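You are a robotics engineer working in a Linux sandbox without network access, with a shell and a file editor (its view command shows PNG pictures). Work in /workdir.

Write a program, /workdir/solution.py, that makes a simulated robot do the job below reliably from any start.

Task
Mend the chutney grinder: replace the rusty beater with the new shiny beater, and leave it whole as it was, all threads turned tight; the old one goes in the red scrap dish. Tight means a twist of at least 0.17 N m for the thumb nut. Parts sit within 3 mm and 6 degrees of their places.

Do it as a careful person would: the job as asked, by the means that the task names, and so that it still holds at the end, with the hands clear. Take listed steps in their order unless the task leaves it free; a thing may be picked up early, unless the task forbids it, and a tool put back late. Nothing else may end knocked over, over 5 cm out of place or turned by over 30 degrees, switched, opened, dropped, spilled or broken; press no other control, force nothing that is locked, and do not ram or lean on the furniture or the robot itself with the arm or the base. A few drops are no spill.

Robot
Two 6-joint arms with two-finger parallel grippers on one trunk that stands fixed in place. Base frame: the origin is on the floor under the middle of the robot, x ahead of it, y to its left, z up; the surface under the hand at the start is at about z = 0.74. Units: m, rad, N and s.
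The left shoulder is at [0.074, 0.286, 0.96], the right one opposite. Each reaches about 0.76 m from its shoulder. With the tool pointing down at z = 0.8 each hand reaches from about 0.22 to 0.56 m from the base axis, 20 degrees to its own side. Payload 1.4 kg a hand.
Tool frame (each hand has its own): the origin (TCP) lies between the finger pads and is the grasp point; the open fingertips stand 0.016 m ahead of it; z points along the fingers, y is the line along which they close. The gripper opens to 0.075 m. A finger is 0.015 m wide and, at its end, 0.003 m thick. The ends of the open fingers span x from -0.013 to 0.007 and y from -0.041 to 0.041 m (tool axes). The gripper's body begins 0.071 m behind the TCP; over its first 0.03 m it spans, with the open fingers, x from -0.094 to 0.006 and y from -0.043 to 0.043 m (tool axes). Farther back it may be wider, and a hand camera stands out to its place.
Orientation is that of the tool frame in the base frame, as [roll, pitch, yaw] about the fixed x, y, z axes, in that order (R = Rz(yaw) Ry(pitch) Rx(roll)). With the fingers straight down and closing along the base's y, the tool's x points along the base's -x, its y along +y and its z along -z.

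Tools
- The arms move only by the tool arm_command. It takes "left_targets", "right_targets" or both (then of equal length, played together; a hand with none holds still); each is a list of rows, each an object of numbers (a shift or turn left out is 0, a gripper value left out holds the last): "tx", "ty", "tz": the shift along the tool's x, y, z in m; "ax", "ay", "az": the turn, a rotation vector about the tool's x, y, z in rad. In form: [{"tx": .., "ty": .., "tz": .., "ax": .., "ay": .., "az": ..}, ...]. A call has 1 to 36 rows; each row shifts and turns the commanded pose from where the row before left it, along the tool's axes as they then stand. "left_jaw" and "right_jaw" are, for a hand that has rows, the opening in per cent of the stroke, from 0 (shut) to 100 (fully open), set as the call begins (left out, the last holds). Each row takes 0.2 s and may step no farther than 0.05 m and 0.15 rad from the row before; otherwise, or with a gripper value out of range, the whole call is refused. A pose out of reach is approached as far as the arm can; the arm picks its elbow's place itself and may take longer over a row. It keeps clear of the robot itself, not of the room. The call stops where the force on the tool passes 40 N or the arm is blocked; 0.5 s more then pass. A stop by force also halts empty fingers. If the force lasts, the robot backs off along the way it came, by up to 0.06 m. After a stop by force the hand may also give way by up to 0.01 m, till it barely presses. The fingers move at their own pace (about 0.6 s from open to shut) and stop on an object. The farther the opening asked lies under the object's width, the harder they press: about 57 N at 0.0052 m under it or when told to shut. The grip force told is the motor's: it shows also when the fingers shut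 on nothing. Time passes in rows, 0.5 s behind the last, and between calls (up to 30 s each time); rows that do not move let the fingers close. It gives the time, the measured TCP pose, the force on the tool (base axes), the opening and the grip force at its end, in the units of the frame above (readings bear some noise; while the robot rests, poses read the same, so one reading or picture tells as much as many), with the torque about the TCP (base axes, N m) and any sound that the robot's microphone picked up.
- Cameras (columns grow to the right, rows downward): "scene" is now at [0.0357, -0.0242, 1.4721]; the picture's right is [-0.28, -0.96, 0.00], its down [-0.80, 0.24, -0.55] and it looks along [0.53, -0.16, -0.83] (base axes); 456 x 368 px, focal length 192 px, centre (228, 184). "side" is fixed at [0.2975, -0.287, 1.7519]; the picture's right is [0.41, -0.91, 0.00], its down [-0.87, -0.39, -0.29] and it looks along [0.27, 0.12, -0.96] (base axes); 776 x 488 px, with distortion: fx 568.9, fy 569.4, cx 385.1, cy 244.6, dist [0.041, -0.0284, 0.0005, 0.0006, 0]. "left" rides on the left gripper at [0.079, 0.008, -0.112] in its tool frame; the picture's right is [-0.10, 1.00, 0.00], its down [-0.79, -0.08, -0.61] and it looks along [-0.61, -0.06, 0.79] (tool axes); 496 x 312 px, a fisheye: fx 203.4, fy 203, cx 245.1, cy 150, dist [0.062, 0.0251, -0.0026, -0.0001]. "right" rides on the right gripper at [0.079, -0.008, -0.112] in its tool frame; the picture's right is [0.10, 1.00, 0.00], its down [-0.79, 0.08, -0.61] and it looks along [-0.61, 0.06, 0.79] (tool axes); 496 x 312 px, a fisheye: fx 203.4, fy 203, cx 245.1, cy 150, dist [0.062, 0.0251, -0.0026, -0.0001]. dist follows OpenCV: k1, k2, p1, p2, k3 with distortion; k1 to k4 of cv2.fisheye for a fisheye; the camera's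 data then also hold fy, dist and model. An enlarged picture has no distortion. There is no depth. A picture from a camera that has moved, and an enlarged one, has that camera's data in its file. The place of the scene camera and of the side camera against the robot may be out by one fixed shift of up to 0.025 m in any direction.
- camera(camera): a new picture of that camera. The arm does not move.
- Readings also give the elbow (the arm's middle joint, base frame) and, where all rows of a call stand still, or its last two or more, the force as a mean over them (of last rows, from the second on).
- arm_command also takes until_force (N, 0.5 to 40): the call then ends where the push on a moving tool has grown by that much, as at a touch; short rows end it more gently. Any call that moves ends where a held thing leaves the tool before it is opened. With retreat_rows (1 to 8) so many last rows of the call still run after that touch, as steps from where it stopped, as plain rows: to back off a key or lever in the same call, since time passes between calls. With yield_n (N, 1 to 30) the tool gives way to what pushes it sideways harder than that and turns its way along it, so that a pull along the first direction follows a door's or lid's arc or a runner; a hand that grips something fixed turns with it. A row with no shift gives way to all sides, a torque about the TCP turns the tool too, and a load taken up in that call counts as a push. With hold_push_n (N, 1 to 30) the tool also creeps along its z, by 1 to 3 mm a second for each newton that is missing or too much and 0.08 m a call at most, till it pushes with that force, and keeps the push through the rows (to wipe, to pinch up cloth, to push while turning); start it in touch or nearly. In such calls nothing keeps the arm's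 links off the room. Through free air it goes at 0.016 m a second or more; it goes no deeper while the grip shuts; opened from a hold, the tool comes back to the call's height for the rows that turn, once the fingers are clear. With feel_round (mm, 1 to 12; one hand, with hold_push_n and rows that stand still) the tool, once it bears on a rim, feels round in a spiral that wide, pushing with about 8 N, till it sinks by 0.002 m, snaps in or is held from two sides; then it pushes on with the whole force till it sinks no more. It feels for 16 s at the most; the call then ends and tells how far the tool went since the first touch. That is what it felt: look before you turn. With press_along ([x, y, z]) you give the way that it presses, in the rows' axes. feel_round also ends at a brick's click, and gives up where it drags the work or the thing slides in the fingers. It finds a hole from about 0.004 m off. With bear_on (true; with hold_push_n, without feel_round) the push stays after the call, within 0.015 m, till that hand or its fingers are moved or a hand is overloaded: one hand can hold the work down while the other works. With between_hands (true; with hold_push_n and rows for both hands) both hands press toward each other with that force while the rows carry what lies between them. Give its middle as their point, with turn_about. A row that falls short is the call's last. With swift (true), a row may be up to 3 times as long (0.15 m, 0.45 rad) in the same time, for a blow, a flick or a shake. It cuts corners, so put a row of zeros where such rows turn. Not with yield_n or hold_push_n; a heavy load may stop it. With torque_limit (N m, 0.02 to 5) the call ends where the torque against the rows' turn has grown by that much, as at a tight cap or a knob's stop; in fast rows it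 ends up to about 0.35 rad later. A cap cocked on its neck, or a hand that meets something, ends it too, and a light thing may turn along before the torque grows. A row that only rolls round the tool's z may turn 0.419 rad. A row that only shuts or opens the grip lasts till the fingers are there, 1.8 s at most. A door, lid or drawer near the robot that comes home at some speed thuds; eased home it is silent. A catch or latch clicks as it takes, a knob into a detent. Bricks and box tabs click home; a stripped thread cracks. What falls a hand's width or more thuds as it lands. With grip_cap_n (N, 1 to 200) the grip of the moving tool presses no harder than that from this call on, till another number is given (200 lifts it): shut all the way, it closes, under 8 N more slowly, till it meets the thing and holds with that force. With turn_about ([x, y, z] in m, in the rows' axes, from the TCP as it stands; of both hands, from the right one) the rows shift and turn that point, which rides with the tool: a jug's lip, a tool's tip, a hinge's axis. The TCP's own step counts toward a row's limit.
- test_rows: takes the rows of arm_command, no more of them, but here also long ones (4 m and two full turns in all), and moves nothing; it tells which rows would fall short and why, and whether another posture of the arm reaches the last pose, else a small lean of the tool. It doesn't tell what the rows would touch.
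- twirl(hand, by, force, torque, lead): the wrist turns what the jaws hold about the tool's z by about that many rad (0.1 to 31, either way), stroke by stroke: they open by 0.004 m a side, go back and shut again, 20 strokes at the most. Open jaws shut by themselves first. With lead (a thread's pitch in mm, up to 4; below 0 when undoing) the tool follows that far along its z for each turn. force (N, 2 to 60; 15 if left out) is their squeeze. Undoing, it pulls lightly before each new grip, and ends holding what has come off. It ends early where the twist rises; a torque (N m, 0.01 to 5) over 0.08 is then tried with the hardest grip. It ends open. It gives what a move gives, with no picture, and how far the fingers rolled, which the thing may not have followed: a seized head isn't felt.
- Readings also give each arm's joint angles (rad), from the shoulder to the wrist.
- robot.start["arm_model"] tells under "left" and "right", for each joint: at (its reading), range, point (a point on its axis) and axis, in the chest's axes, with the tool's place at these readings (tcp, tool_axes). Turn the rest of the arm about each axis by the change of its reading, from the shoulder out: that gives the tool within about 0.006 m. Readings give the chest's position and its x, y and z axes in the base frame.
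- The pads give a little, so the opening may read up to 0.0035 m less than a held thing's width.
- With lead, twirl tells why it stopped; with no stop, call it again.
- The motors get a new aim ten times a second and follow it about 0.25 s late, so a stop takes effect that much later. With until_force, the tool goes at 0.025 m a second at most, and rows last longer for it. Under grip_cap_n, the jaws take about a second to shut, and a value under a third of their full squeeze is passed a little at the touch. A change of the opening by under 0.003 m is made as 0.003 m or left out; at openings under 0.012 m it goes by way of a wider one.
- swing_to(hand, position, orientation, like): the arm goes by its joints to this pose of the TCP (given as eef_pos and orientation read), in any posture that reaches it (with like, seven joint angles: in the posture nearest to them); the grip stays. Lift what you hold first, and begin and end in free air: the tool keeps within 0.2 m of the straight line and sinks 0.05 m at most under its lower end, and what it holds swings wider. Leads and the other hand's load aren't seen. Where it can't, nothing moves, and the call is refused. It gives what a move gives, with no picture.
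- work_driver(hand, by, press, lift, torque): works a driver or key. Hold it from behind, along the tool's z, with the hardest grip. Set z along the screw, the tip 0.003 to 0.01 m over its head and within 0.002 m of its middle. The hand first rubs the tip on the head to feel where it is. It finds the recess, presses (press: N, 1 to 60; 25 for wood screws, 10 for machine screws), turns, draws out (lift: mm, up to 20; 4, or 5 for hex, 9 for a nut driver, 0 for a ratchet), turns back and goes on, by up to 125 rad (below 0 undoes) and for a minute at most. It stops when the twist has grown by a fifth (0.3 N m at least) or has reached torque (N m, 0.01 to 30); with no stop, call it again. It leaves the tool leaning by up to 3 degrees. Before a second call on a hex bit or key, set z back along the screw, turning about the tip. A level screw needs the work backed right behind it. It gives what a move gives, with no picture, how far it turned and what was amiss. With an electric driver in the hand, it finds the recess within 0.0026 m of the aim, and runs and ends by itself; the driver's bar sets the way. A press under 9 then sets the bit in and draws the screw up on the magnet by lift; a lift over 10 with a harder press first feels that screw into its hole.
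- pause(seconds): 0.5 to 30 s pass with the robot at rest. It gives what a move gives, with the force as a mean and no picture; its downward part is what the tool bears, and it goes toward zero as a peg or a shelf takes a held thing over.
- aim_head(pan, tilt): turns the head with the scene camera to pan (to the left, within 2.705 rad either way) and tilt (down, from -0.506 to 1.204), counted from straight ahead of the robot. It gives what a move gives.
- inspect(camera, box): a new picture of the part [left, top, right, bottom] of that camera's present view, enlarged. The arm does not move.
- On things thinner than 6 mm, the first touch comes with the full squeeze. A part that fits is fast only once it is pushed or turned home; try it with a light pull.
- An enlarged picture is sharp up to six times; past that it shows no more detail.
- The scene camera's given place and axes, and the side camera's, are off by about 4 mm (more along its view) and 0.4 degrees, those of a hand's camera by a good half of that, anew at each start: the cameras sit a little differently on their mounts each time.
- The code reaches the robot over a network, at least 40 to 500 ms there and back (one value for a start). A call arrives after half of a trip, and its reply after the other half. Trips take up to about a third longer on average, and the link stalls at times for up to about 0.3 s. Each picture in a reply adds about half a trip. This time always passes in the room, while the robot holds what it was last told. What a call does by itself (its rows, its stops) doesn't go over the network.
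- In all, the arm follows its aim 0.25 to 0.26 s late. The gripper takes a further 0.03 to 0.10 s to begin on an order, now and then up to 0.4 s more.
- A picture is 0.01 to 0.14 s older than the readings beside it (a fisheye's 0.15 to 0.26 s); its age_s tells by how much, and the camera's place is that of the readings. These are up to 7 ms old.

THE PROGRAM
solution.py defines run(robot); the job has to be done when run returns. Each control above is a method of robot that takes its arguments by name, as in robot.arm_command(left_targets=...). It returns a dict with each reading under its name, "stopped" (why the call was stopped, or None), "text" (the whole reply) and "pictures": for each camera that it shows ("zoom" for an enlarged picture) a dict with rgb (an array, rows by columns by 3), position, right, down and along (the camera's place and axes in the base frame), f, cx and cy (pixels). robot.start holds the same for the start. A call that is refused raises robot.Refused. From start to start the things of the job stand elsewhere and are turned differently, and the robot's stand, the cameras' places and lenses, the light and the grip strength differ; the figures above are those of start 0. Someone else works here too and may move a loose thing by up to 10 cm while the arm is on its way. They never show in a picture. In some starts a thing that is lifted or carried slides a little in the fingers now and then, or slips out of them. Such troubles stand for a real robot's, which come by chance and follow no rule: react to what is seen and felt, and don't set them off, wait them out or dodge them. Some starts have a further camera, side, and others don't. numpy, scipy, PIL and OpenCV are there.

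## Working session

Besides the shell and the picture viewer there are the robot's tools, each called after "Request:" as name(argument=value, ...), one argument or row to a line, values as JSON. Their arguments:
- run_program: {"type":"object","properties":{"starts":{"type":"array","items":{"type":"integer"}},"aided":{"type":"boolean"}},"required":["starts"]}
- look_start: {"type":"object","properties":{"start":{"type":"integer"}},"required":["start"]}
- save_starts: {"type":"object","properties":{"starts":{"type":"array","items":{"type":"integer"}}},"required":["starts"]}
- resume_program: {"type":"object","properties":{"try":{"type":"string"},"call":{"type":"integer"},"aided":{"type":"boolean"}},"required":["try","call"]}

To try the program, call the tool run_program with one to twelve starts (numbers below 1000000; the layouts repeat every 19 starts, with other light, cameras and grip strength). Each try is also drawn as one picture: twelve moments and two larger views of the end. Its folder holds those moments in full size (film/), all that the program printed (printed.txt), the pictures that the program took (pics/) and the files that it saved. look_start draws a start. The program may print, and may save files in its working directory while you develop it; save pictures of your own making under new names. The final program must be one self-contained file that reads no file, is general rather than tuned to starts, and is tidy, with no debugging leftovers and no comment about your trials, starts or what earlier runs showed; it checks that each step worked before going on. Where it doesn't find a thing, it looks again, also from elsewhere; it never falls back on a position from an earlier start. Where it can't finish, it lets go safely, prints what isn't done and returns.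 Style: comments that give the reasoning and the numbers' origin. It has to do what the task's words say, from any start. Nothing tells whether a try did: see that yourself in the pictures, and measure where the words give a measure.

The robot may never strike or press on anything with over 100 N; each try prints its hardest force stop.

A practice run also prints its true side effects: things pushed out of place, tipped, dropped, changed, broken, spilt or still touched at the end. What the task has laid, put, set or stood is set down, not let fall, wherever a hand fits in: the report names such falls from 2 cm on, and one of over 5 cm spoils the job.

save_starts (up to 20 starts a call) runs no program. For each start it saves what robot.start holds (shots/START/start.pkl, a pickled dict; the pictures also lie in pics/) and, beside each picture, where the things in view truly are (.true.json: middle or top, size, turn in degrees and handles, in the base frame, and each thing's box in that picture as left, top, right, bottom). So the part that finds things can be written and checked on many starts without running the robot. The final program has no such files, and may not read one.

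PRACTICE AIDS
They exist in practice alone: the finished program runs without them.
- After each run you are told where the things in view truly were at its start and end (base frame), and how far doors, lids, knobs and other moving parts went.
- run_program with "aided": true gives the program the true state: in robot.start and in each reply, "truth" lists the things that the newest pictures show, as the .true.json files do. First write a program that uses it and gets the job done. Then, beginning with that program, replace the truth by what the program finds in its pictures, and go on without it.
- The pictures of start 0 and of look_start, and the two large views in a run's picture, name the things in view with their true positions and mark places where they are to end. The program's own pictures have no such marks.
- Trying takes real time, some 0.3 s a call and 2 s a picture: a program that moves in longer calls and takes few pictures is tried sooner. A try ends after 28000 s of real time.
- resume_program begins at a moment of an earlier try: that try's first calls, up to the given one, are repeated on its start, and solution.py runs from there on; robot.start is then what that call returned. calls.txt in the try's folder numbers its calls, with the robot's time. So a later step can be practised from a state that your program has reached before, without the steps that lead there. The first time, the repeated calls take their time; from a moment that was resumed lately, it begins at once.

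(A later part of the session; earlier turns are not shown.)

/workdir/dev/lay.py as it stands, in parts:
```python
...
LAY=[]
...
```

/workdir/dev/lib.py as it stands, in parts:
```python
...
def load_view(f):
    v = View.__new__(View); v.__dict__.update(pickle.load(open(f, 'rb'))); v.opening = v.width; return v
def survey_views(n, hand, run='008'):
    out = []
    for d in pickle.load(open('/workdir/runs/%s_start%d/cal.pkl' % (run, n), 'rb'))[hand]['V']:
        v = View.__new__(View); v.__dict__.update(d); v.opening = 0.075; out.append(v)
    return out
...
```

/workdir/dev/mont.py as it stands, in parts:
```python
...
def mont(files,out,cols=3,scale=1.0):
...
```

```bash
cd /workdir && cat src/p3_arm.py src/p4_sight.py src/p5_moves.py; cat dev/devlib.py dev/build.sh dev/o.sh dev/vm.py dev/mont.py
```

```text
# ---------------------------------------------------------------- moving an arm

STILL = {"tx": 0.0}


def read_pose(reply, hand):
    return (np.array(reply[hand + "_eef_pos"], float),
            Rotation.from_euler("xyz", reply[hand + "_orientation"]).as_matrix())


def between(a, b, share):
    return a[0] + share * (b[0] - a[0]), a[1] @ turn(share * turn_of(a[1].T @ b[1]))


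def pieces(a, b, step, angle):
    return int(max(1, np.ceil(np.linalg.norm(b[0] - a[0]) / step),
                   np.ceil(np.linalg.norm(turn_of(a[1].T @ b[1])) / angle)))


def rows_between(a, b):
    """Rows for arm_command from pose a to pose b, inside its limits of 0.05 m and 0.15 rad a row."""
    n = pieces(a, b, 0.048, 0.145)
    rows = []
    for i in range(n):
        (p0, R0), (p1, R1) = between(a, b, i / n), between(a, b, (i + 1) / n)
        values = np.r_[R0.T @ (p1 - p0), turn_of(R0.T @ R1)]
        rows.append(dict(zip(("tx", "ty", "tz", "ax", "ay", "az"), map(float, values))))
    return rows


class Arm:
    """One arm, driven in true coordinates. p and R are its aim; pose() tells where it has got to."""

    def __init__(self, robot, hand):
        self.robot, self.hand, self.side = robot, hand, SIDE[hand]
        self.reply = robot.start
        self.errors = ArmErrors(hand, read_pose(robot.start, hand), View(robot.start["pictures"][hand]))
        self.aim_here()

    # ------------------------------------------------------------ readings

    def pose(self):
        raw = read_pose(self.reply, self.hand)
        q = inverse(self.hand, *raw)
        if q is None:       # only noise can put a reading beyond the stretched arm
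            q = np.array(self.reply[self.hand + "_joint angles"])[[0, 1, 3, 4, 5, 6]]
        return self.errors.tool(q)

    def aim_here(self):
        """After a call that stopped early the robot's own aim is where the hand stands."""
        self.command = read_pose(self.reply, self.hand)
        self.p, self.R = self.pose()
        self.trim = np.zeros(3)

    @property
    def width(self):
        return self.reply[self.hand + "_width"]

    @property
    def force(self):
        return np.array(self.reply.get(self.hand + "_mean force", self.reply[self.hand + "_ft_force"]))

    @property
    def torque(self):
        return np.array(self.reply[self.hand + "_torque"])

    def margin(self, p, R):
        """How far the nearest joint stays from its stop at this pose (rad); negative if out of reach."""
        q = self.errors.joints_for(np.asarray(p, float), R)
        if q is None:
            return -1.0
        # The stops hold for the readings and for the true angles alike. The elbow is straight at
        # 0.24 rad; under 0.5 rad the arm wanders by centimetres and friction reads as a large force.
        both = np.array([q, q + self.errors.x[:6]])
        return float(min((both - JOINT_LOW).min(), (JOINT_HIGH - both).min(), both[:, 2].min() - 0.5))

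    def azimuth(self, p):
        base = shoulder(self.hand)
        return np.arctan2(p[1] - base[1], p[0] - base[0])

    # ------------------------------------------------------------ motion

    def _send(self, rows, jaw=None, **options):
        if jaw is not None:
            options[self.hand + "_jaw"] = float(np.clip(jaw / 0.075 * 100, 0, 100))
        for first in range(0, len(rows), 36):
            self.reply = self.robot.arm_command(**{self.hand + "_targets": rows[first:first + 36]}, **options)
            log_call(self, rows[first:first + 36], options)  # DEV
            if self.reply["stopped"] or "out of reach" in self.reply["text"]:
                self.aim_here()
                return False
        return True

    def _rows_through(self, joint_path):
        rows = []
        for q in joint_path:
            p, R = forward(self.hand, q)
            command = (p + self.trim, R)
            rows += rows_between(self.command, command)
            self.command = command
        return rows

    def _joints(self, p, R):
        q = self.errors.joints_for(p, R)
        if q is None or min((q - JOINT_LOW).min(), (JOINT_HIGH - q).min()) < -0.01:
            raise Failed(f"the {self.hand} hand can't reach {np.round(p, 3)}")
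        return np.clip(q, JOINT_LOW + 0.002, JOINT_HIGH - 0.002)

    def move(self, p=None, R=None, step=0.025, angle=0.12, rest=0, **options):
        """Straight move of the aim; False if the call was stopped on the way."""
        goal = (self.p if p is None else np.array(p, float), self.R if R is None else R)
        start = (self.p, self.R)
        if flat_distance(start[0], goal[0]) > 0.01:
            self.trim = np.zeros(3)
        n = pieces(start, goal, step, angle)
        path = [self._joints(*between(start, goal, (i + 1) / n)) for i in range(n)]
        self.p, self.R = goal
        return self._send(self._rows_through(path) + [STILL] * rest, **options)

    def swing(self, p, R, rest=0, **options):
        """Move by the joints, for free air: unlike a straight line, it can't run into a joint's stop."""
        p = np.array(p, float)
        a, b = inverse(self.hand, *self.command), self._joints(p, R)
        if a is None:
            a = np.array(self.reply[self.hand + "_joint angles"])[[0, 1, 3, 4, 5, 6]]
        n = max(pieces((self.p, self.R), (p, R), 0.03, 0.13), int(np.abs(b - a).max() / 0.13) + 1)
        self.p, self.R, self.trim = p, R, np.zeros(3)
        return self._send(self._rows_through([a + (b - a) * (i + 1) / n for i in range(n)]) + [STILL] * rest,
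                          **options)

    def settle(self, within=0.0006, tries=4, upright=True):
        """Friction leaves the hand up to 3 mm off its aim; in free air, nudges it the rest of the way."""
        for _ in range(tries):
            miss = (self.p - self.pose()[0]) * [1, 1, upright]
            if np.linalg.norm(miss) < within:
                return
            self.trim = np.clip(self.trim + 0.75 * miss, -0.005, 0.005)
            if not self.move(rest=1):
                return

    def grip(self, opening, **options):
        self._send([STILL] * 3, jaw=opening, **options)
        return self.width

    # ------------------------------------------------------------ looking

    def look(self):
        view = self.errors.place(View(self.robot.camera(camera=self.hand)["pictures"][self.hand]))
        view.opening = self.width
        log_view(self, view)  # DEV
        return view

    # Poses for fitting the arm's errors: distance and bearing (toward the robot's middle) from the
    # arm's base, height, and the hand's yaw (from that bearing), lean and sideways tilt. Between them
    # they turn every joint well; all keep 0.06 m over the jar's lid and look at the table.
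    SURVEY = [(0.24, 0.05, 0.99, 0.0, 0.0, 0.0), (0.40, 0.05, 0.97, -0.5, 0.35, 0.0),
              (0.44, 0.15, 0.96, 0.5, 0.3, -0.3), (0.38, 0.10, 0.96, 1.4, 0.0, -0.2),
              (0.22, 0.30, 0.96, 0.9, -0.2, 0.0), (0.25, 0.70, 0.97, 0.1, 0.0, 0.35),
              (0.38, 0.75, 0.96, 0.4, 0.15, 0.0), (0.42, 0.60, 0.96, -0.5, 0.3, 0.3),
              (0.38, 0.65, 0.96, -1.5, 0.0, 0.2), (0.24, 0.75, 0.96, -1.1, -0.25, 0.0),
              (0.30, 0.40, 1.02, -0.4, 0.3, -0.35), (0.33, 0.35, 0.96, 0.0, 0.0, 0.0)]

    def survey(self):
        """Pictures of the table from all the survey poses."""
        views = []
        for distance, bearing, z, yaw, lean, tilt in self.SURVEY:
            bearing *= -self.side
            p = at_height(shoulder(self.hand) + distance * heading(bearing), z)
            R = down(bearing - self.side * yaw, lean) @ rot_x(self.side * tilt)
            if self.margin(p, R) > 0 and self.swing(p, R, rest=2):
                views.append(self.look())
        return views

    def park(self):
        self.swing(np.array([0.27, 0.31 * self.side, 1.0]), down(0.0))


# ---------------------------------------------------------------- finding things by their edges

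def hidden_by_gripper(view, points):
    """Which points lie behind the fingers or the gripper's body as the hand's camera sees them."""
    p, R = view.tool
    eye, ray = (view.p - p) @ R, (points - view.p) @ R
    # The fingers' near faces lie about in the tool's plane x = 0.005 and widen toward the body.
    share = (eye[0] - 0.005) / np.maximum(-ray[..., 0], 1e-6)
    y, z = np.abs(eye[1] + share * ray[..., 1]), eye[2] + share * ray[..., 2]
    finger = (z < 0.021) & (y > view.opening / 2 - 0.002) & (y < view.opening / 2 + 0.008 + 0.45 * (0.016 - z))
    return (share < 1.05) & (finger | (z < -0.035) & (y < 0.06 - 0.45 * z))


class Sheet:
    """A level piece of the room, as pictures look when they are laid flat on it."""

    def __init__(self, low, high, step):
        self.low, self.step = np.array(low[:2], float), step
        self.x, self.y = (np.arange(a, b + step / 2, step) for a, b in zip(low[:2], high[:2]))

    def points(self, z):
        return np.stack(np.broadcast_arrays(self.x[:, None], self.y[None, :], z), -1)

    def lay(self, view, z):
        """The picture on the level z, and where it shows that level."""
        points = self.points(z)
        pixels = view.project(points)
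        shown = view.inside(pixels, 3) & ((points - view.p) @ view.R[:, 2] > 0.45 * np.linalg.norm(points - view.p, axis=-1))
        shown &= ~hidden_by_gripper(view, points)
        blur = 0.4 * self.step * view.f[0] / np.linalg.norm(points[len(self.x) // 2, len(self.y) // 2] - view.p)
        return view.sample(cv2.GaussianBlur(view.rgb.astype(np.float32), (0, 0), max(blur, 0.5)), pixels), shown

    def colours(self, views, z):
        """The median over the views: what stands over or under the level drops out."""
        laid = [self.lay(view, z) for view in views]
        stack = np.sort([np.where(shown[..., None], image, np.inf) for image, shown in laid], 0)
        count = sum(shown for _, shown in laid)
        middle = np.take_along_axis(stack, (count // 2)[None, ..., None], 0)[0]
        return np.where(count[..., None] > 0, middle, 0).astype(np.float32), count

    def edges(self, views, z):
        """Mean edge direction as a complex number of the doubled angle; 1 is a sure edge in all views."""
        total, weights = 0, 0
        for view in views:
            image, shown = self.lay(view, z)
            image = cv2.GaussianBlur(np.log(image + 25), (0, 0), 0.8)
            slope = cv2.Sobel(image, -1, 0, 1, scale=0.125) + 1j * cv2.Sobel(image, -1, 1, 0, scale=0.125)
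            nearness = (0.2 / np.linalg.norm(self.points(z) - view.p, axis=-1)) ** 2
            weight = ndimage.binary_erosion(shown, iterations=2) * nearness / nearness.max()
            total = total + weight * (slope ** 2).sum(-1) / ((np.abs(slope) ** 2).sum(-1) + 0.025 ** 2)
            weights = weights + weight
        return (total / (weights + 0.1 + 0.1 * np.max(weights))).astype(np.complex64)


# ---------------------------------------------------------------- ways to take hold of the jar

class JarGrip:
    """A hold on the jar: by the lid's fin, or by the outer bar of the handle."""

    def __init__(self, arm, on_handle, flip, lean):
        self.arm, self.on_handle, self.flip, self.lean = arm, on_handle, flip, lean

    def pose(self, centre, yaw):
        # The fin stands from z 0.862 to 0.884; the handle's bar is 0.105 m from the axis.
        p = at_height(centre + 0.105 * heading(yaw), 0.822) if self.on_handle else at_height(centre, 0.882)
        return p, down(yaw + self.flip, self.lean)

    def margin(self, centre, yaw, back=0.0):
        p, R = self.pose(centre, yaw)
        return self.arm.margin(p - back * R[:, 2], R)


def plan_jar_moves(arms, start, goal):
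    """Slides the jar from pose to pose (centre, yaw) in as few holds as the joints allow.

    Returns a list of (grip, centre, yaw). The jar keeps to the straight line; how far it has
    turned at each change of hold is searched on a grid.
    """
    grips = [JarGrip(arm, False, flip, lean) for arm in arms for flip in (0, np.pi)
             for lean in (0.0, 0.25, -0.25, 0.5, -0.5)]
    grips += [JarGrip(arm, True, np.pi, lean) for arm in arms for lean in (0.75, 1.05)]
    nodes = np.array([(i, j) for i in range(7) for j in range(13)])
    poses = [(start[0] + (goal[0] - start[0]) * i / 6, start[1] + (goal[1] - start[1]) * j / 12) for i, j in nodes]
    held = np.array([[grip.margin(*pose) for pose in poses] for grip in grips])
    clear = np.array([[grip.margin(*pose, back=0.03) for pose in poses] for grip in grips])
    line = np.rint(nodes[:, None, None] + (nodes[None, :, None] - nodes[:, None, None])
                   * np.linspace(0, 1, 13)[:, None]).astype(int) @ [13, 1]
    room = np.minimum(held[:, line].min(-1), np.minimum(clear[:, :, None], clear[:, None, :]))
    # More than 0.15 rad of room gains nothing; beyond that an upright hand on the fin is surest.
    room = np.minimum(room, 0.15) - np.array([0.02 * abs(g.lean) + 0.02 * g.on_handle for g in grips])[:, None, None]
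    choice, room = room.argmax(0), room.max(0)
    best, routes = room[0], [[0, n] for n in range(len(nodes))]
    for wanted in (0.05, 0.03, 0.0):
        if best[-1] > wanted:
            return [(grips[choice[a, b]], *poses[b]) for a, b in zip(routes[-1], routes[-1][1:])]
        through = np.minimum(best[:, None], room)
        best, routes = through.max(0), [routes[m] + [n] for n, m in enumerate(through.argmax(0))]
    raise Failed("the jar stands where no hand can take hold of it")


import os, sys, pickle, time
np.set_printoptions(precision=4, suppress=True, linewidth=220)
_OUT = open('out.txt', 'w', buffering=1) if os.path.exists('.link') else sys.stdout
_NCALL = [0]
def dbg(*a):
    print(*a, file=_OUT)
def log_call(arm, rows, options):
    r = arm.reply; h = arm.hand; p, R = arm.pose()
    if rows:
        with open('cmds.pkl', 'ab') as f: pickle.dump((r['t'], h, None if r['stopped'] else (arm.command, arm.p, arm.R, arm.trim)), f)
    extra = [l for l in r['text'].split('\n') if not l.startswith(('left_', 'right_', 'chest', 'head', 't:')) and 'joints allow' not in l and 'stops so far' not in l]
    dbg('  .', h[0], 't%.1f' % r['t'], 'n%d' % len(rows), {k.replace(h + '_', ''): (round(v, 2) if isinstance(v, float) else v) for k, v in options.items()} or '', p, 'e', ((p - arm.p) * 1000).round(1), np.degrees(turn_of(R @ arm.R.T)).round(1), 'F', arm.force.round(1), 'T', arm.torque, 'w', arm.width, 'g', r[h + '_grip_force'], extra or '')
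_NV = [0]
def log_view(arm, view, tag=''):
    _NV[0] += 1
    os.makedirs('views', exist_ok=True)
    view.num = _NV[0]; view.hand = arm.hand; view.width = arm.width
    pickle.dump(view.__dict__, open('views/%03d.pkl' % _NV[0], 'wb'))
    dbg('  view', _NV[0], tag)
def load_view(f):
    v = View.__new__(View); v.__dict__.update(pickle.load(open(f, 'rb'))); v.opening = v.width; return v
def survey_views(n, hand, run='008'):
    out = []
    for d in pickle.load(open('/workdir/runs/%s_start%d/cal.pkl' % (run, n), 'rb'))[hand]['V']:
        v = View.__new__(View); v.__dict__.update(d); v.opening = 0.075; out.append(v)
    return out
def truth(robot, names=None, cam='side'):
    r = robot.camera(camera=cam)
    T = {t['name']: t for t in r.get('truth', [])}
    if names:
        dbg('    truth', *[(n, T[n].get('centre'), T[n].get('yaw'), T[n].get('tilt')) for n in names if n in T])
    return T
def cached_arms(robot, f):
    D = pickle.load(open(f, 'rb')); A = {}
    for h in SIDE:
        a = A[h] = Arm.__new__(Arm); a.robot, a.hand, a.side, a.reply = robot, h, SIDE[h], robot.start
        a.errors = ArmErrors.__new__(ArmErrors); a.errors.__dict__.update(D[h]['E']); a.aim_here()
    return A
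def zoom(arm, P, half=45):
    c = View(pickle.load(open('/workdir/shots/0/start.pkl', 'rb'))['pictures'][arm.hand]); c.p, c.R = (lambda p, R, m: (p + R @ m[0], R @ m[1]))(*arm.pose(), arm.errors.camera_in_tool())
    u = c.project(np.array(P, float))
    box = [int(v) for v in (max(u[0] - half, 0), max(u[1] - half, 0), min(u[0] + half, 496), min(u[1] + half, 312))]
    v = arm.errors.place(View(arm.robot.inspect(camera=arm.hand, box=box)['pictures']['zoom'])); log_view(arm, v); return v

def resume_arms(robot, cal, run):
    A = cached_arms(robot, cal)
    if os.path.exists('/workdir/runs/%s/cmds.pkl' % run):
      with open('/workdir/runs/%s/cmds.pkl' % run, 'rb') as f, open('cmds.pkl', 'ab') as g:
        while True:
            try: e = pickle.load(f)
            except EOFError: break
            if e[0] > robot.start['t'] + 0.05: break
            pickle.dump(e, g); a = A[e[1]]
            if e[2]: a.command, a.p, a.R, a.trim = (e[2] + (np.zeros(3),))[:4]
            else: a.aim_here()
    return A['left'], A['right']
def tr(robot, *names, cam='right'):
    T = truth(robot, None, cam)
    dbg('   T', *['%s %s y%d t%d;' % (n.split()[-1], T[n]['centre'], T[n]['yaw'], T[n]['tilt']) if n in T else n + ' unseen' for n in names], '| hand')
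    return T
def resync(a,p=None,Q=None):
    p=a.p if p is None else p;Q=a.R if Q is None else Q
    q=a._joints(p,Q);a.command=forward(a.hand,q);a.p,a.R,a.trim=p,Q,np.zeros(3)
    a.reply=a.robot.swing_to(hand=a.hand,position=[float(v) for v in a.command[0]],orientation=[float(v) for v in Rotation.from_matrix(a.command[1]).as_euler('xyz')],like=a.reply[a.hand+'_joint angles'])
    log_call(a,[1],{'swing':1})
#!/bin/bash
# build.sh [extra files]: library parts + dev helpers + extra
cd /workdir; cat src/p[0-9]*.py dev/devlib.py "$@" > solution.py; cat src/p[0-9]*.py dev/devlib.py > dev/lib.py
#!/bin/bash
# o.sh [grep pattern]: out.txt of the last run
cd /workdir; d=$(ls -d runs/* | tail -1); echo $d; if [ -n "$1" ]; then grep -E "$1" $d/out.txt | cut -c1-${2:-200}; else cut -c1-200 $d/out.txt; fi; tail -1 $d/calls.txt
# vm.py RUN COLS SCALE n n n : montage of logged views -> /tmp/m.png
import sys,pickle,glob
sys.path.insert(0,'/workdir/dev')
from PIL import Image
from mont import mont
run=sorted(glob.glob('/workdir/runs/%s*'%sys.argv[1]))[-1];fs=[]
for n in sys.argv[4:]:
    d=pickle.load(open(run+'/views/%03d.pkl'%int(n),'rb'));f='/tmp/v%s.png'%n;Image.fromarray(d['rgb']).save(f);fs.append(f)
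mont(fs,'/tmp/m.png',int(sys.argv[2]),float(sys.argv[3]))
import sys
from PIL import Image, ImageDraw
def mont(files,out,cols=3,scale=1.0):
    ims=[Image.open(f).convert('RGB') for f in files]
    ims=[i.resize((int(i.width*scale),int(i.height*scale)),Image.LANCZOS) for i in ims]
    w=max(i.width for i in ims);h=max(i.height for i in ims)
    rows=(len(ims)+cols-1)//cols
    W=Image.new('RGB',(w*cols,h*rows))
    for k,(i,f) in enumerate(zip(ims,files)):
        W.paste(i,(w*(k%cols),h*(k//cols)))
        ImageDraw.Draw(W).text((w*(k%cols)+3,h*(k//cols)+3),'/'.join(f.split('/')[-3:]).replace('/pics','').replace('.png',''),fill=(0,255,0))
    W.save(out)
if __name__=='__main__':
    mont(sys.argv[3:],'/tmp/m.png',int(sys.argv[1]),float(sys.argv[2]))
```

```bash
cd /workdir && ls runs | tail -50; cat dev/e7.py dev/e8.py dev/e9.py; sed -n '/^def run/,$p' runs/029_start5/solution.py; cat dev/lay.py; python3 -c "
import sys; sys.path.insert(0,'dev')
from lay import LAY
import json
print(json.dumps(LAY[0],indent=0)[:3500])"
```

```text
002_start0
003_start0
004_start0
005_start0
006_start0
007_start0
008_start0
008_start13
008_start16
008_start18
008_start4
008_start5
009_start4
010_start4
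011_start4
012_start4
013_start4
014_start4
015_start4
016_start4
017_start5
018_start5
019_start5
020_start5
021_start5
022_start5
023_start5
024_start5
025_start5
026_start5
027_start5
028_start5
029_start5
030_start5
031_start5
032_start18
def jar_truth(robot):
    T=truth(robot);j=T['chutney jar'];y=np.radians(j['yaw'])
    return at_height(np.array(j['centre'])-0.023*heading(y),0),y,T
def take(g,c,y):
    a=g.arm;p,Q=g.pose(c,y)
    a.swing(at_height(p-0.05*Q[:,2],max(0.93,p[2]+0.08)) if not g.on_handle else p-0.06*Q[:,2]+0.04*UP,Q,jaw=0.05)
    a.move(p-0.03*Q[:,2]);a.move(p,step=0.01);a.settle(0.0015);return a.grip(0)
def run(robot):
    A=cached_arms(robot,'/workdir/runs/008_start5/cal.pkl');L,R=A['left'],A['right']
    L.park();R.park()
    c,y,T=jar_truth(robot);goal=(np.array([0.40,-0.08,0]),np.radians(-225))
    for g,c2,y2 in plan_jar_moves((R,L),(c,y),goal):
        take(g,c,y);a=g.arm
        n=int(abs(y2-y)/0.08)+2
        path=[g.pose(c+(c2-c)*u,y+(y2-y)*u) for u in np.arange(1,n+1)/n]
        path=[(p+0.003*UP,Q) for p,Q in path]
        a.p,a.R=path[-1];a._send(a._rows_through([a._joints(*x) for x in path]))
        truth(robot,('chutney jar',));a.move(a.p-0.003*UP);a.grip(0.045);a.move(a.p-0.035*a.R[:,2]);c,y=c2,y2
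    c,y,T=jar_truth(robot);dbg(c,np.degrees(y))
    take(JarGrip(L,True,np.pi,1.05),c,y);truth(robot,('chutney jar',))
    g=max((JarGrip(R,False,f,0) for f in (0,np.pi)),key=lambda g:g.margin(c,y,0.04))
    p,Q=g.pose(c,y);R.move(p+0.03*UP,Q);R.move(p,step=0.01);R.settle();R.grip(0)
    for k in range(10):
        R.move(R.p+0.003*UP)
        if 'pop' in R.reply['text']: break
    R.move(p+0.04*UP);R.look();truth(robot,('chutney jar','chutney jar lid'))
    tr=np.array(T['brass tray']['centre']);S=tr+[0.0,-0.04,0]
    Q2=down(yaw_of(Q)-0.6)
    R.move(at_height(S,0.922),Q2);R.move(at_height(S,0.80));R.move(at_height(S,0.778),step=0.005);truth(robot,('chutney jar','chutney jar lid'))
    R.grip(0.04);R.move(at_height(S,0.83));R.look();R.move(at_height(S,0.90));R.look();truth(robot,('chutney jar','chutney jar lid'))
    R.move(c+[0,0,0.90],down(R.azimuth(c)));R.look();L.look()
    robot.inspect(camera='scene',box=[150,100,330,260])
    pickle.dump((L.command,L.p,L.R,R.command,R.p,R.R),open('state.pkl','wb'))
def run(robot):
    L,R=resume_arms(robot,'/workdir/runs/008_start5/cal.pkl','019_start5')
    J=np.array([0.3915,-0.0715,0]);az=R.azimuth(J)
    def put(S,z,name,yaw):
        R.move(S+[0,0,0.885],down(yaw));R.move(S+[0,0,z+0.012]);R.move(S+[0,0,z-0.002],step=0.005);tr(robot,name);R.grip(0.034);R.move(S+[0,0,z+0.035]);tr(robot,name);zoom(R,S+[0,0,0.755],35);R.move(S+[0,0,0.885])
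    put(np.array([0.475,-0.26,0]),0.744+0.016,'thumb nut',0.6)
    R.move(J+[0,0,0.87],down(az));R.move(J+[0,0,0.845]);R.settle(0.001);R.move(J+[0,0,0.825],step=0.008);R.settle(0.001);zoom(R,J+[0,0,0.815],35);R.grip(0)
    for k in range(4): R.move(R.p+0.003*UP);tr(robot,'sealing collar','chutney jar')
    R.move(J+[0,0,0.875],step=0.01);zoom(R,J+[0,0,0.835],40);R.move(J+[0,0,0.885])
    put(np.array([0.435,-0.255,0]),0.744+0.017,'sealing collar',0)
    y=np.radians(136-135)
    R.move(J+[0,0,0.87],down(y));zoom(R,J+[0,0,0.805],50);R.move(J+[0,0,0.84],jaw=0.028);R.settle(0.001);R.move(J+[0,0,0.812],step=0.008);R.settle(0.001);R.grip(0);zoom(R,J+[0,0,0.80],55)
    for k in range(4): R.move(R.p+0.003*UP);tr(robot,'rusty beater','chutney jar')
    R.move(J+[0,0,0.86],step=0.01);zoom(R,J+[0,0,0.82],55);R.move(J+[0,0,0.89]);zoom(R,J+[0,0,0.805],25);tr(robot,'rusty beater')
    put(np.array([0.32,-0.27,0]),0.744+0.022,'rusty beater',0)
    B=np.array([0.578,-0.145,0.75])
    R.move(B+[-0.03,0,0.09],down(0.3,0.5));zoom(R,B,45);R.move(B+[-0.05,0,0.035],down(0.3,0.7));zoom(R,B,50)
    R.move(B+[-0.03,0,0.14],down(0.3,0.5));R.move(J+[0,0,0.89],down(y+0.8));zoom(R,J+[0,0,0.805],25);R.move(J+[0,0,0.89],down(y+1.57));zoom(R,J+[0,0,0.805],25)
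def resync(a,p=None,Q=None):
    p=a.p if p is None else p;Q=a.R if Q is None else Q
    q=a._joints(p,Q);a.command=forward(a.hand,q);a.p,a.R,a.trim=p,Q,np.zeros(3)
    a.reply=a.robot.swing_to(hand=a.hand,position=[float(v) for v in a.command[0]],orientation=[float(v) for v in Rotation.from_matrix(a.command[1]).as_euler('xyz')],like=a.reply[a.hand+'_joint angles'])
    log_call(a,[1],{'swing':1})
def run(robot):
    L,R=resume_arms(robot,'/workdir/runs/008_start5/cal.pkl','021_start5')
    J=np.array([0.3915,-0.0715,0])
    resync(R);resync(R,R.p+0.003*UP);resync(R,R.p+[0.005,0,0])
    for off in ([0,0,0],[0.0015,0,0],[0,0.0015,0],[-0.0025,0,0],[0,-0.0025,0],[0.0025,0,0],[0,0.0025,0],[0,0.0035,0],[0,-0.0035,0]):
        dbg('OFF',off)
        R.move(J+off+[0,0,0.862]);R.settle(upright=False);tr(robot,'rusty beater')
        for z in (0.853,0.849,0.845):R.move(J+off+[0,0,z],step=0.002)
        tr(robot,'rusty beater')
        R.move(at_height(R.p,0.866),step=0.008)
def run(robot):
    L,R=resume_arms(robot,'/workdir/runs/008_start5/cal.pkl','027_start5')
    J=np.array([0.3897,-0.0745,0]);Q=R.R;side=Q[:,1];along=Q[:,0]
    z0=0.892-0.006   # TCP height at home (from the touch at 0.892 with the plug on the rim)
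    for off in (0.0*along,0.003*along,-0.003*along):
        dbg('OFF',off)
        pivot=np.array(J)+off+0.056*side+(z0-0.038)*UP      # low edge of the plug when home
        def at(tilt,out,up):
            M=turn(np.cross(UP,side)*tilt);return pivot+M@(J+off+z0*UP-pivot)-out*side+up*UP,M@Q
        R.move(*at(0.12,0.006,0.02));R.settle(0.001);R.move(*at(0.12,0.006,0.002),step=0.005);tr(robot,'chutney jar lid')
        R.move(*at(0.12,-0.004,0.002),step=0.003,rest=2);tr(robot,'chutney jar lid','chutney jar')
        for t in (0.08,0.04,0.0):
            R.move(*at(t,-0.004,0.002-0.02*(0.12-t)),angle=0.015,rest=2);tr(robot,'chutney jar lid','chutney jar')
        for d in (0.003,0.006,0.009,0.012):
            R.move(*at(0,0,-d),step=0.002,rest=2);tr(robot,'chutney jar lid','chutney jar')
            if 'heard' in R.reply['text']: break
        for k in range(8):
            R.move(R.p+0.004*UP,rest=1)
        tr(robot,'chutney jar lid','chutney jar')
import json,glob,numpy as np
LAY=[]
for s in range(19):
    T={}
    for f in glob.glob(f'/workdir/shots/{s}/pics/*.true.json'):
        for t in json.load(open(f))['things']: T[t['name']]=t
    LAY.append(T)
{
"chutney jar": {
"name": "chutney jar",
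"centre": [
0.44,
-0.092,
0.795
],
"size": [
0.186,
0.14,
0.111
],
"yaw": -46.0,
"tilt": 0,
"foot_top_z": [
0.74,
0.851
],
"handles": [
[
0.497,
-0.152,
0.817
]
],
"box": [
155,
97,
228,
180
]
},
"shiny beater": {
"name": "shiny beater",
"centre": [
0.64,
-0.272,
0.749
],
"size": [
0.068,
0.068,
0.018
],
"yaw": -55.0,
"tilt": 0,
"foot_top_z": [
0.74,
0.758
]
},
"sealing collar": {
"name": "sealing collar",
"centre": [
0.423,
-0.076,
0.813
],
"size": [
0.02,
0.019,
0.01
],
"yaw": -46.0,
"tilt": 0,
"foot_top_z": [
0.808,
0.818
]
},
"thumb nut": {
"name": "thumb nut",
"centre": [
0.423,
-0.076,
0.827
],
"size": [
0.024,
0.024,
0.018
],
"yaw": -46.0,
"tilt": 0,
"foot_top_z": [
0.818,
0.836
]
},
"chutney jar lid": {
"name": "chutney jar lid",
"centre": [
0.435,
-0.088,
0.864
],
"size": [
0.158,
0.124,
0.04
],
"yaw": -46.0,
"tilt": 0,
"foot_top_z": [
0.844,
0.884
],
"handles": [
[
0.423,
-0.076,
0.873
]
],
"box": [
152,
133,
217,
179
]
},
"rusty beater": {
"name": "rusty beater",
"centre": [
0.423,
-0.076,
0.799
],
"size": [
0.068,
0.068,
0.018
],
"yaw": -46.0,
"tilt": 0,
"foot_top_z": [
0.79,
0.808
]
},
"scrap dish": {
"name": "scrap dish",
"top": [
0.666,
-0.438,
0.744
],
"size": [
0.093,
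0.093
],
"yaw": 180.0
},
"filter lid": {
"name": "filter lid",
"centre": [
0.373,
0.162,
0.753
],
"size": [
0.062,
0.062,
0.026
],
"yaw": -90.0,
"tilt": 0,
"foot_top_z": [
0.74,
0.766
],
"box": [
290,
87,
320,
115
]
},
"brass tray": {
"name": "brass tray",
"centre": [
0.448,
-0.433,
0.748
],
"size": [
0.235,
0.25,
0.016
],
"yaw": -90.0,
"tilt": 0,
"foot_top_z": [
0.74,
0.756
],
"box": [
32,
97,
129,
178
]
},
"filter pot": {
"name": "filter pot",
"centre": [
0.473,
0.157,
0.775
],
"size": [
0.056,
0.056,
0.07
],
"yaw": -90.0,
"tilt": 0,
"foot_top_z": [
0.74,
0.81
],
"box": [
287,
130,
300,
168
]
},
"pressing disc": {
"name": "pressing disc",
"centre": [
0.378,
0.262,
0.769
],
"size": [
0.041,
0.041,
0.059
],
"yaw": -90.0,
"tilt": 0,
"foot_top_z": [
0.74,
0.799
],
"box": [
339,
94,
363,
120
]
},
"pierced cup": {
"name": "pierced cup",
"centre": [
0.473,
0.262,
0.773
],
"size": [
0.056,
0.056,
0.066
],
"yaw": -90.0,
"tilt": 0,
"foot_top_z": [
0.74,
0.806
],
"box": [
329,
130,
361,
166
]
}
}
```

View /workdir/start0/pics/000_side.png

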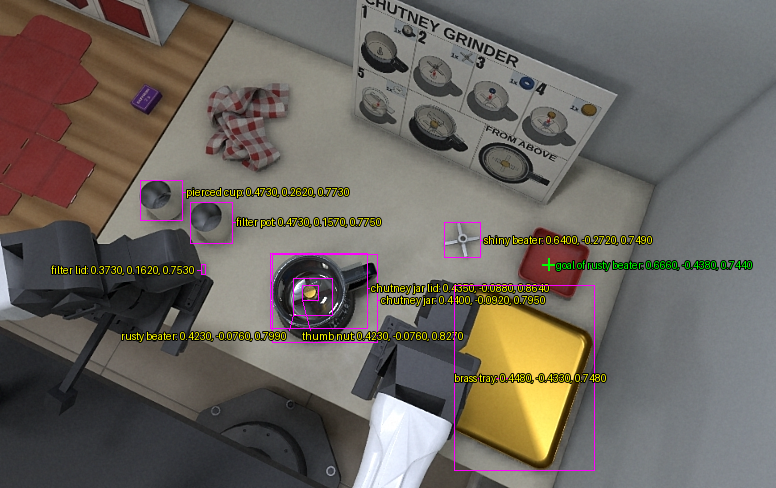

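```bash
cd /workdir && cat > /tmp/a.py <<'E'
import sys; sys.path.insert(0,'dev')
from lib import *
from PIL import Image
from mont import mont
fs=[]
for i,v in enumerate(survey_views(5,'right')):
    f='/tmp/s%d.png'%i; Image.fromarray(v.rgb).save(f); fs.append(f)
mont(fs,'/tmp/m.png',3,1.0)
E
dev/build.sh; python3 /tmp/a.py; cp /tmp/m.png /tmp/m1.png; python3 dev/vm.py 020 4 0.75 1 2 4 5 7 8 9 10 11 12 13
```

```text
(no output)
```

View /tmp/m1.png

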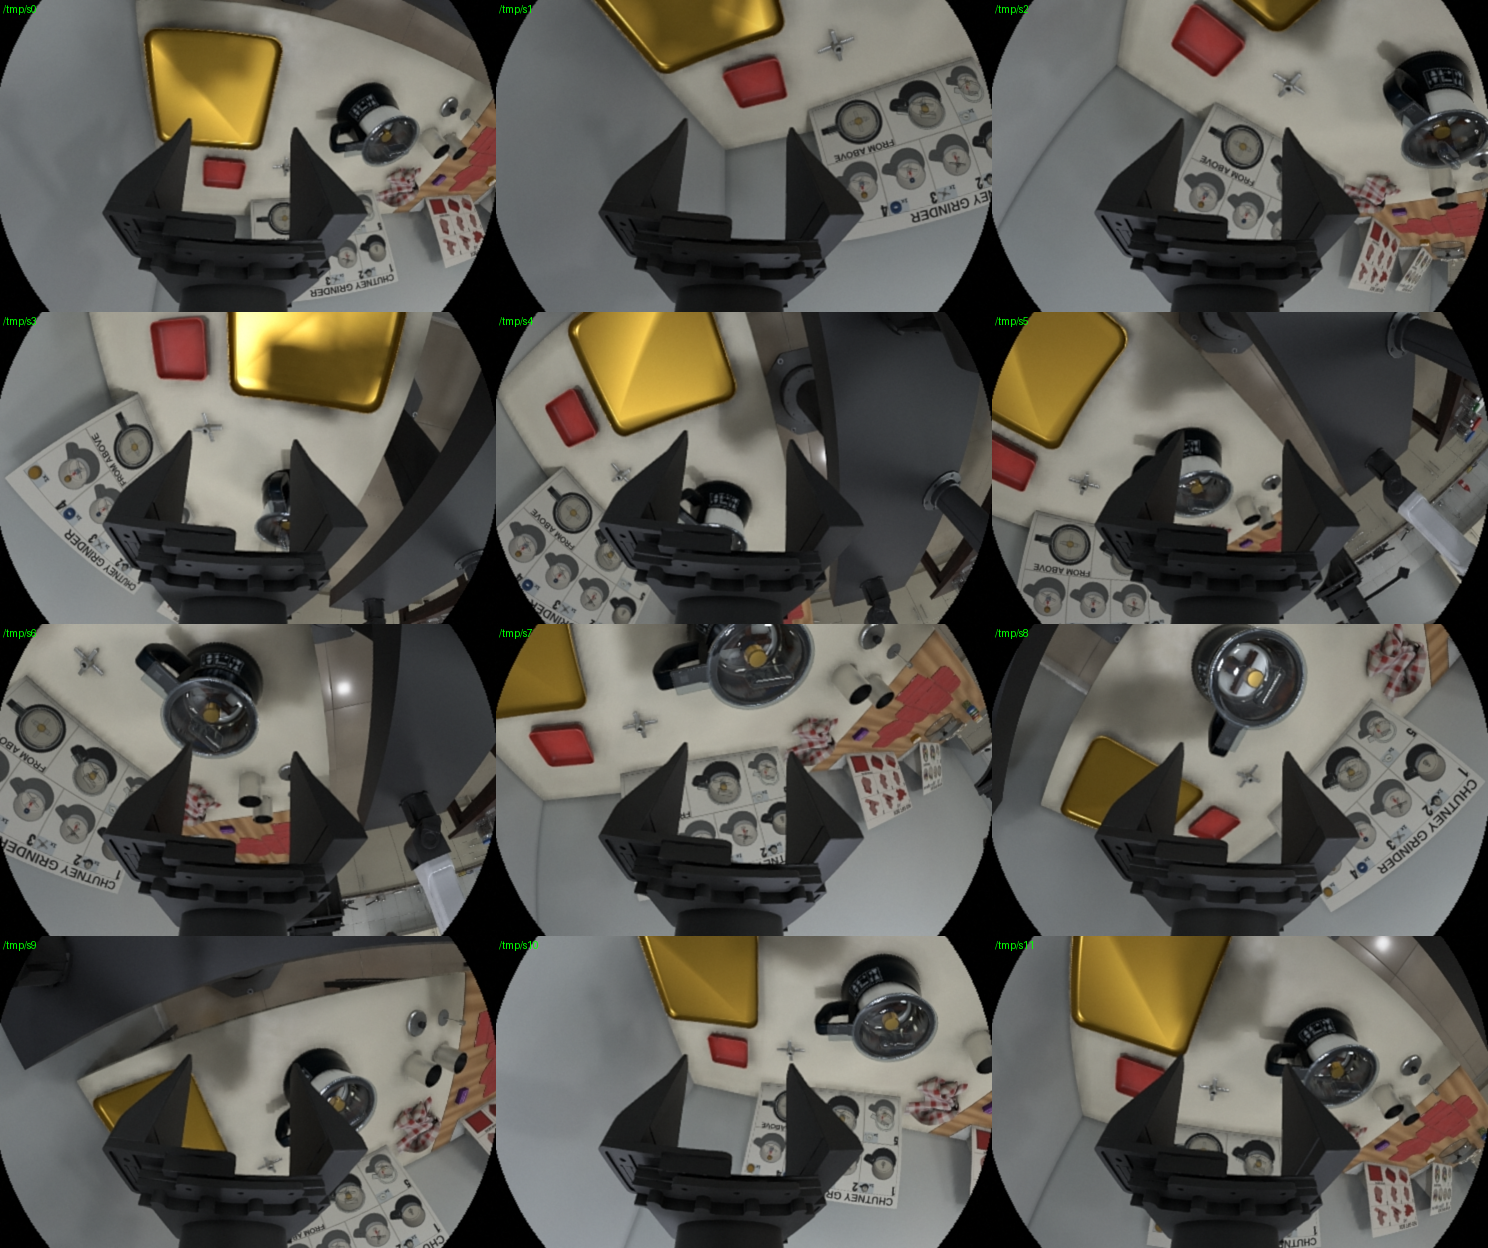

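View /tmp/m.png

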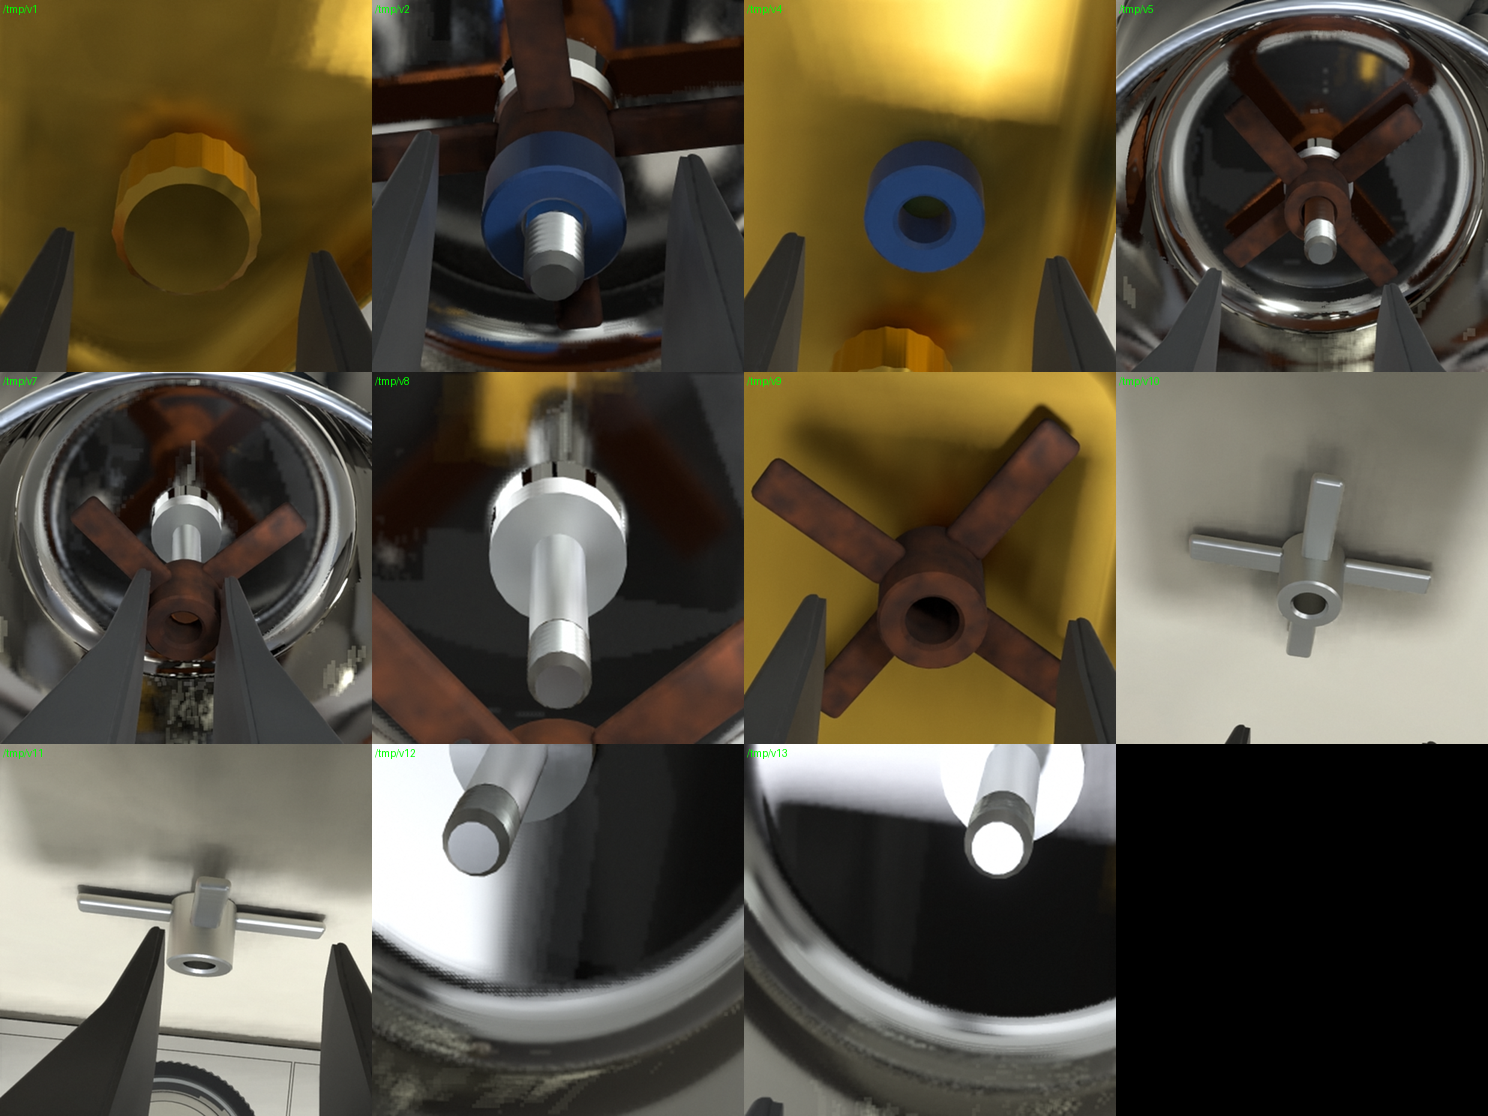

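```bash
cd /workdir && ls runs/017_start5/views runs/027_start5/views runs/028_start5/views runs/029_start5/views runs/030_start5/views runs/031_start5/views 2>&1 | head -40; cat > /tmp/a.py <<'E'
import sys; sys.path.insert(0,'dev')
from lib import *
from PIL import Image
from mont import mont
fs=[]
for r,n in (('017',1),('017',2),('017',3),('017',4),('027',1),('027',2),('028',1),('028',2)):
    try: v=load_view('runs/%s_start5/views/%03d.pkl'%(r,n))
    except Exception as e: print(e); continue
    f='/tmp/s%s_%d.png'%(r,n); Image.fromarray(v.rgb).save(f); fs.append(f)
mont(fs,'/tmp/m.png',3,1.0)
mont(['shots/%d/pics/000_scene.png'%s for s in range(19)],'/tmp/m1.png',5,0.66)
E
python3 /tmp/a.py
```

```text
ls: cannot access 'runs/029_start5/views': No such file or directory
ls: cannot access 'runs/030_start5/views': No such file or directory
ls: cannot access 'runs/031_start5/views': No such file or directory
runs/017_start5/views:
001.pkl
002.pkl
003.pkl
004.pkl
005.pkl

runs/027_start5/views:
001.pkl
002.pkl

runs/028_start5/views:
001.pkl
002.pkl
003.pkl
004.pkl
005.pkl
006.pkl
```

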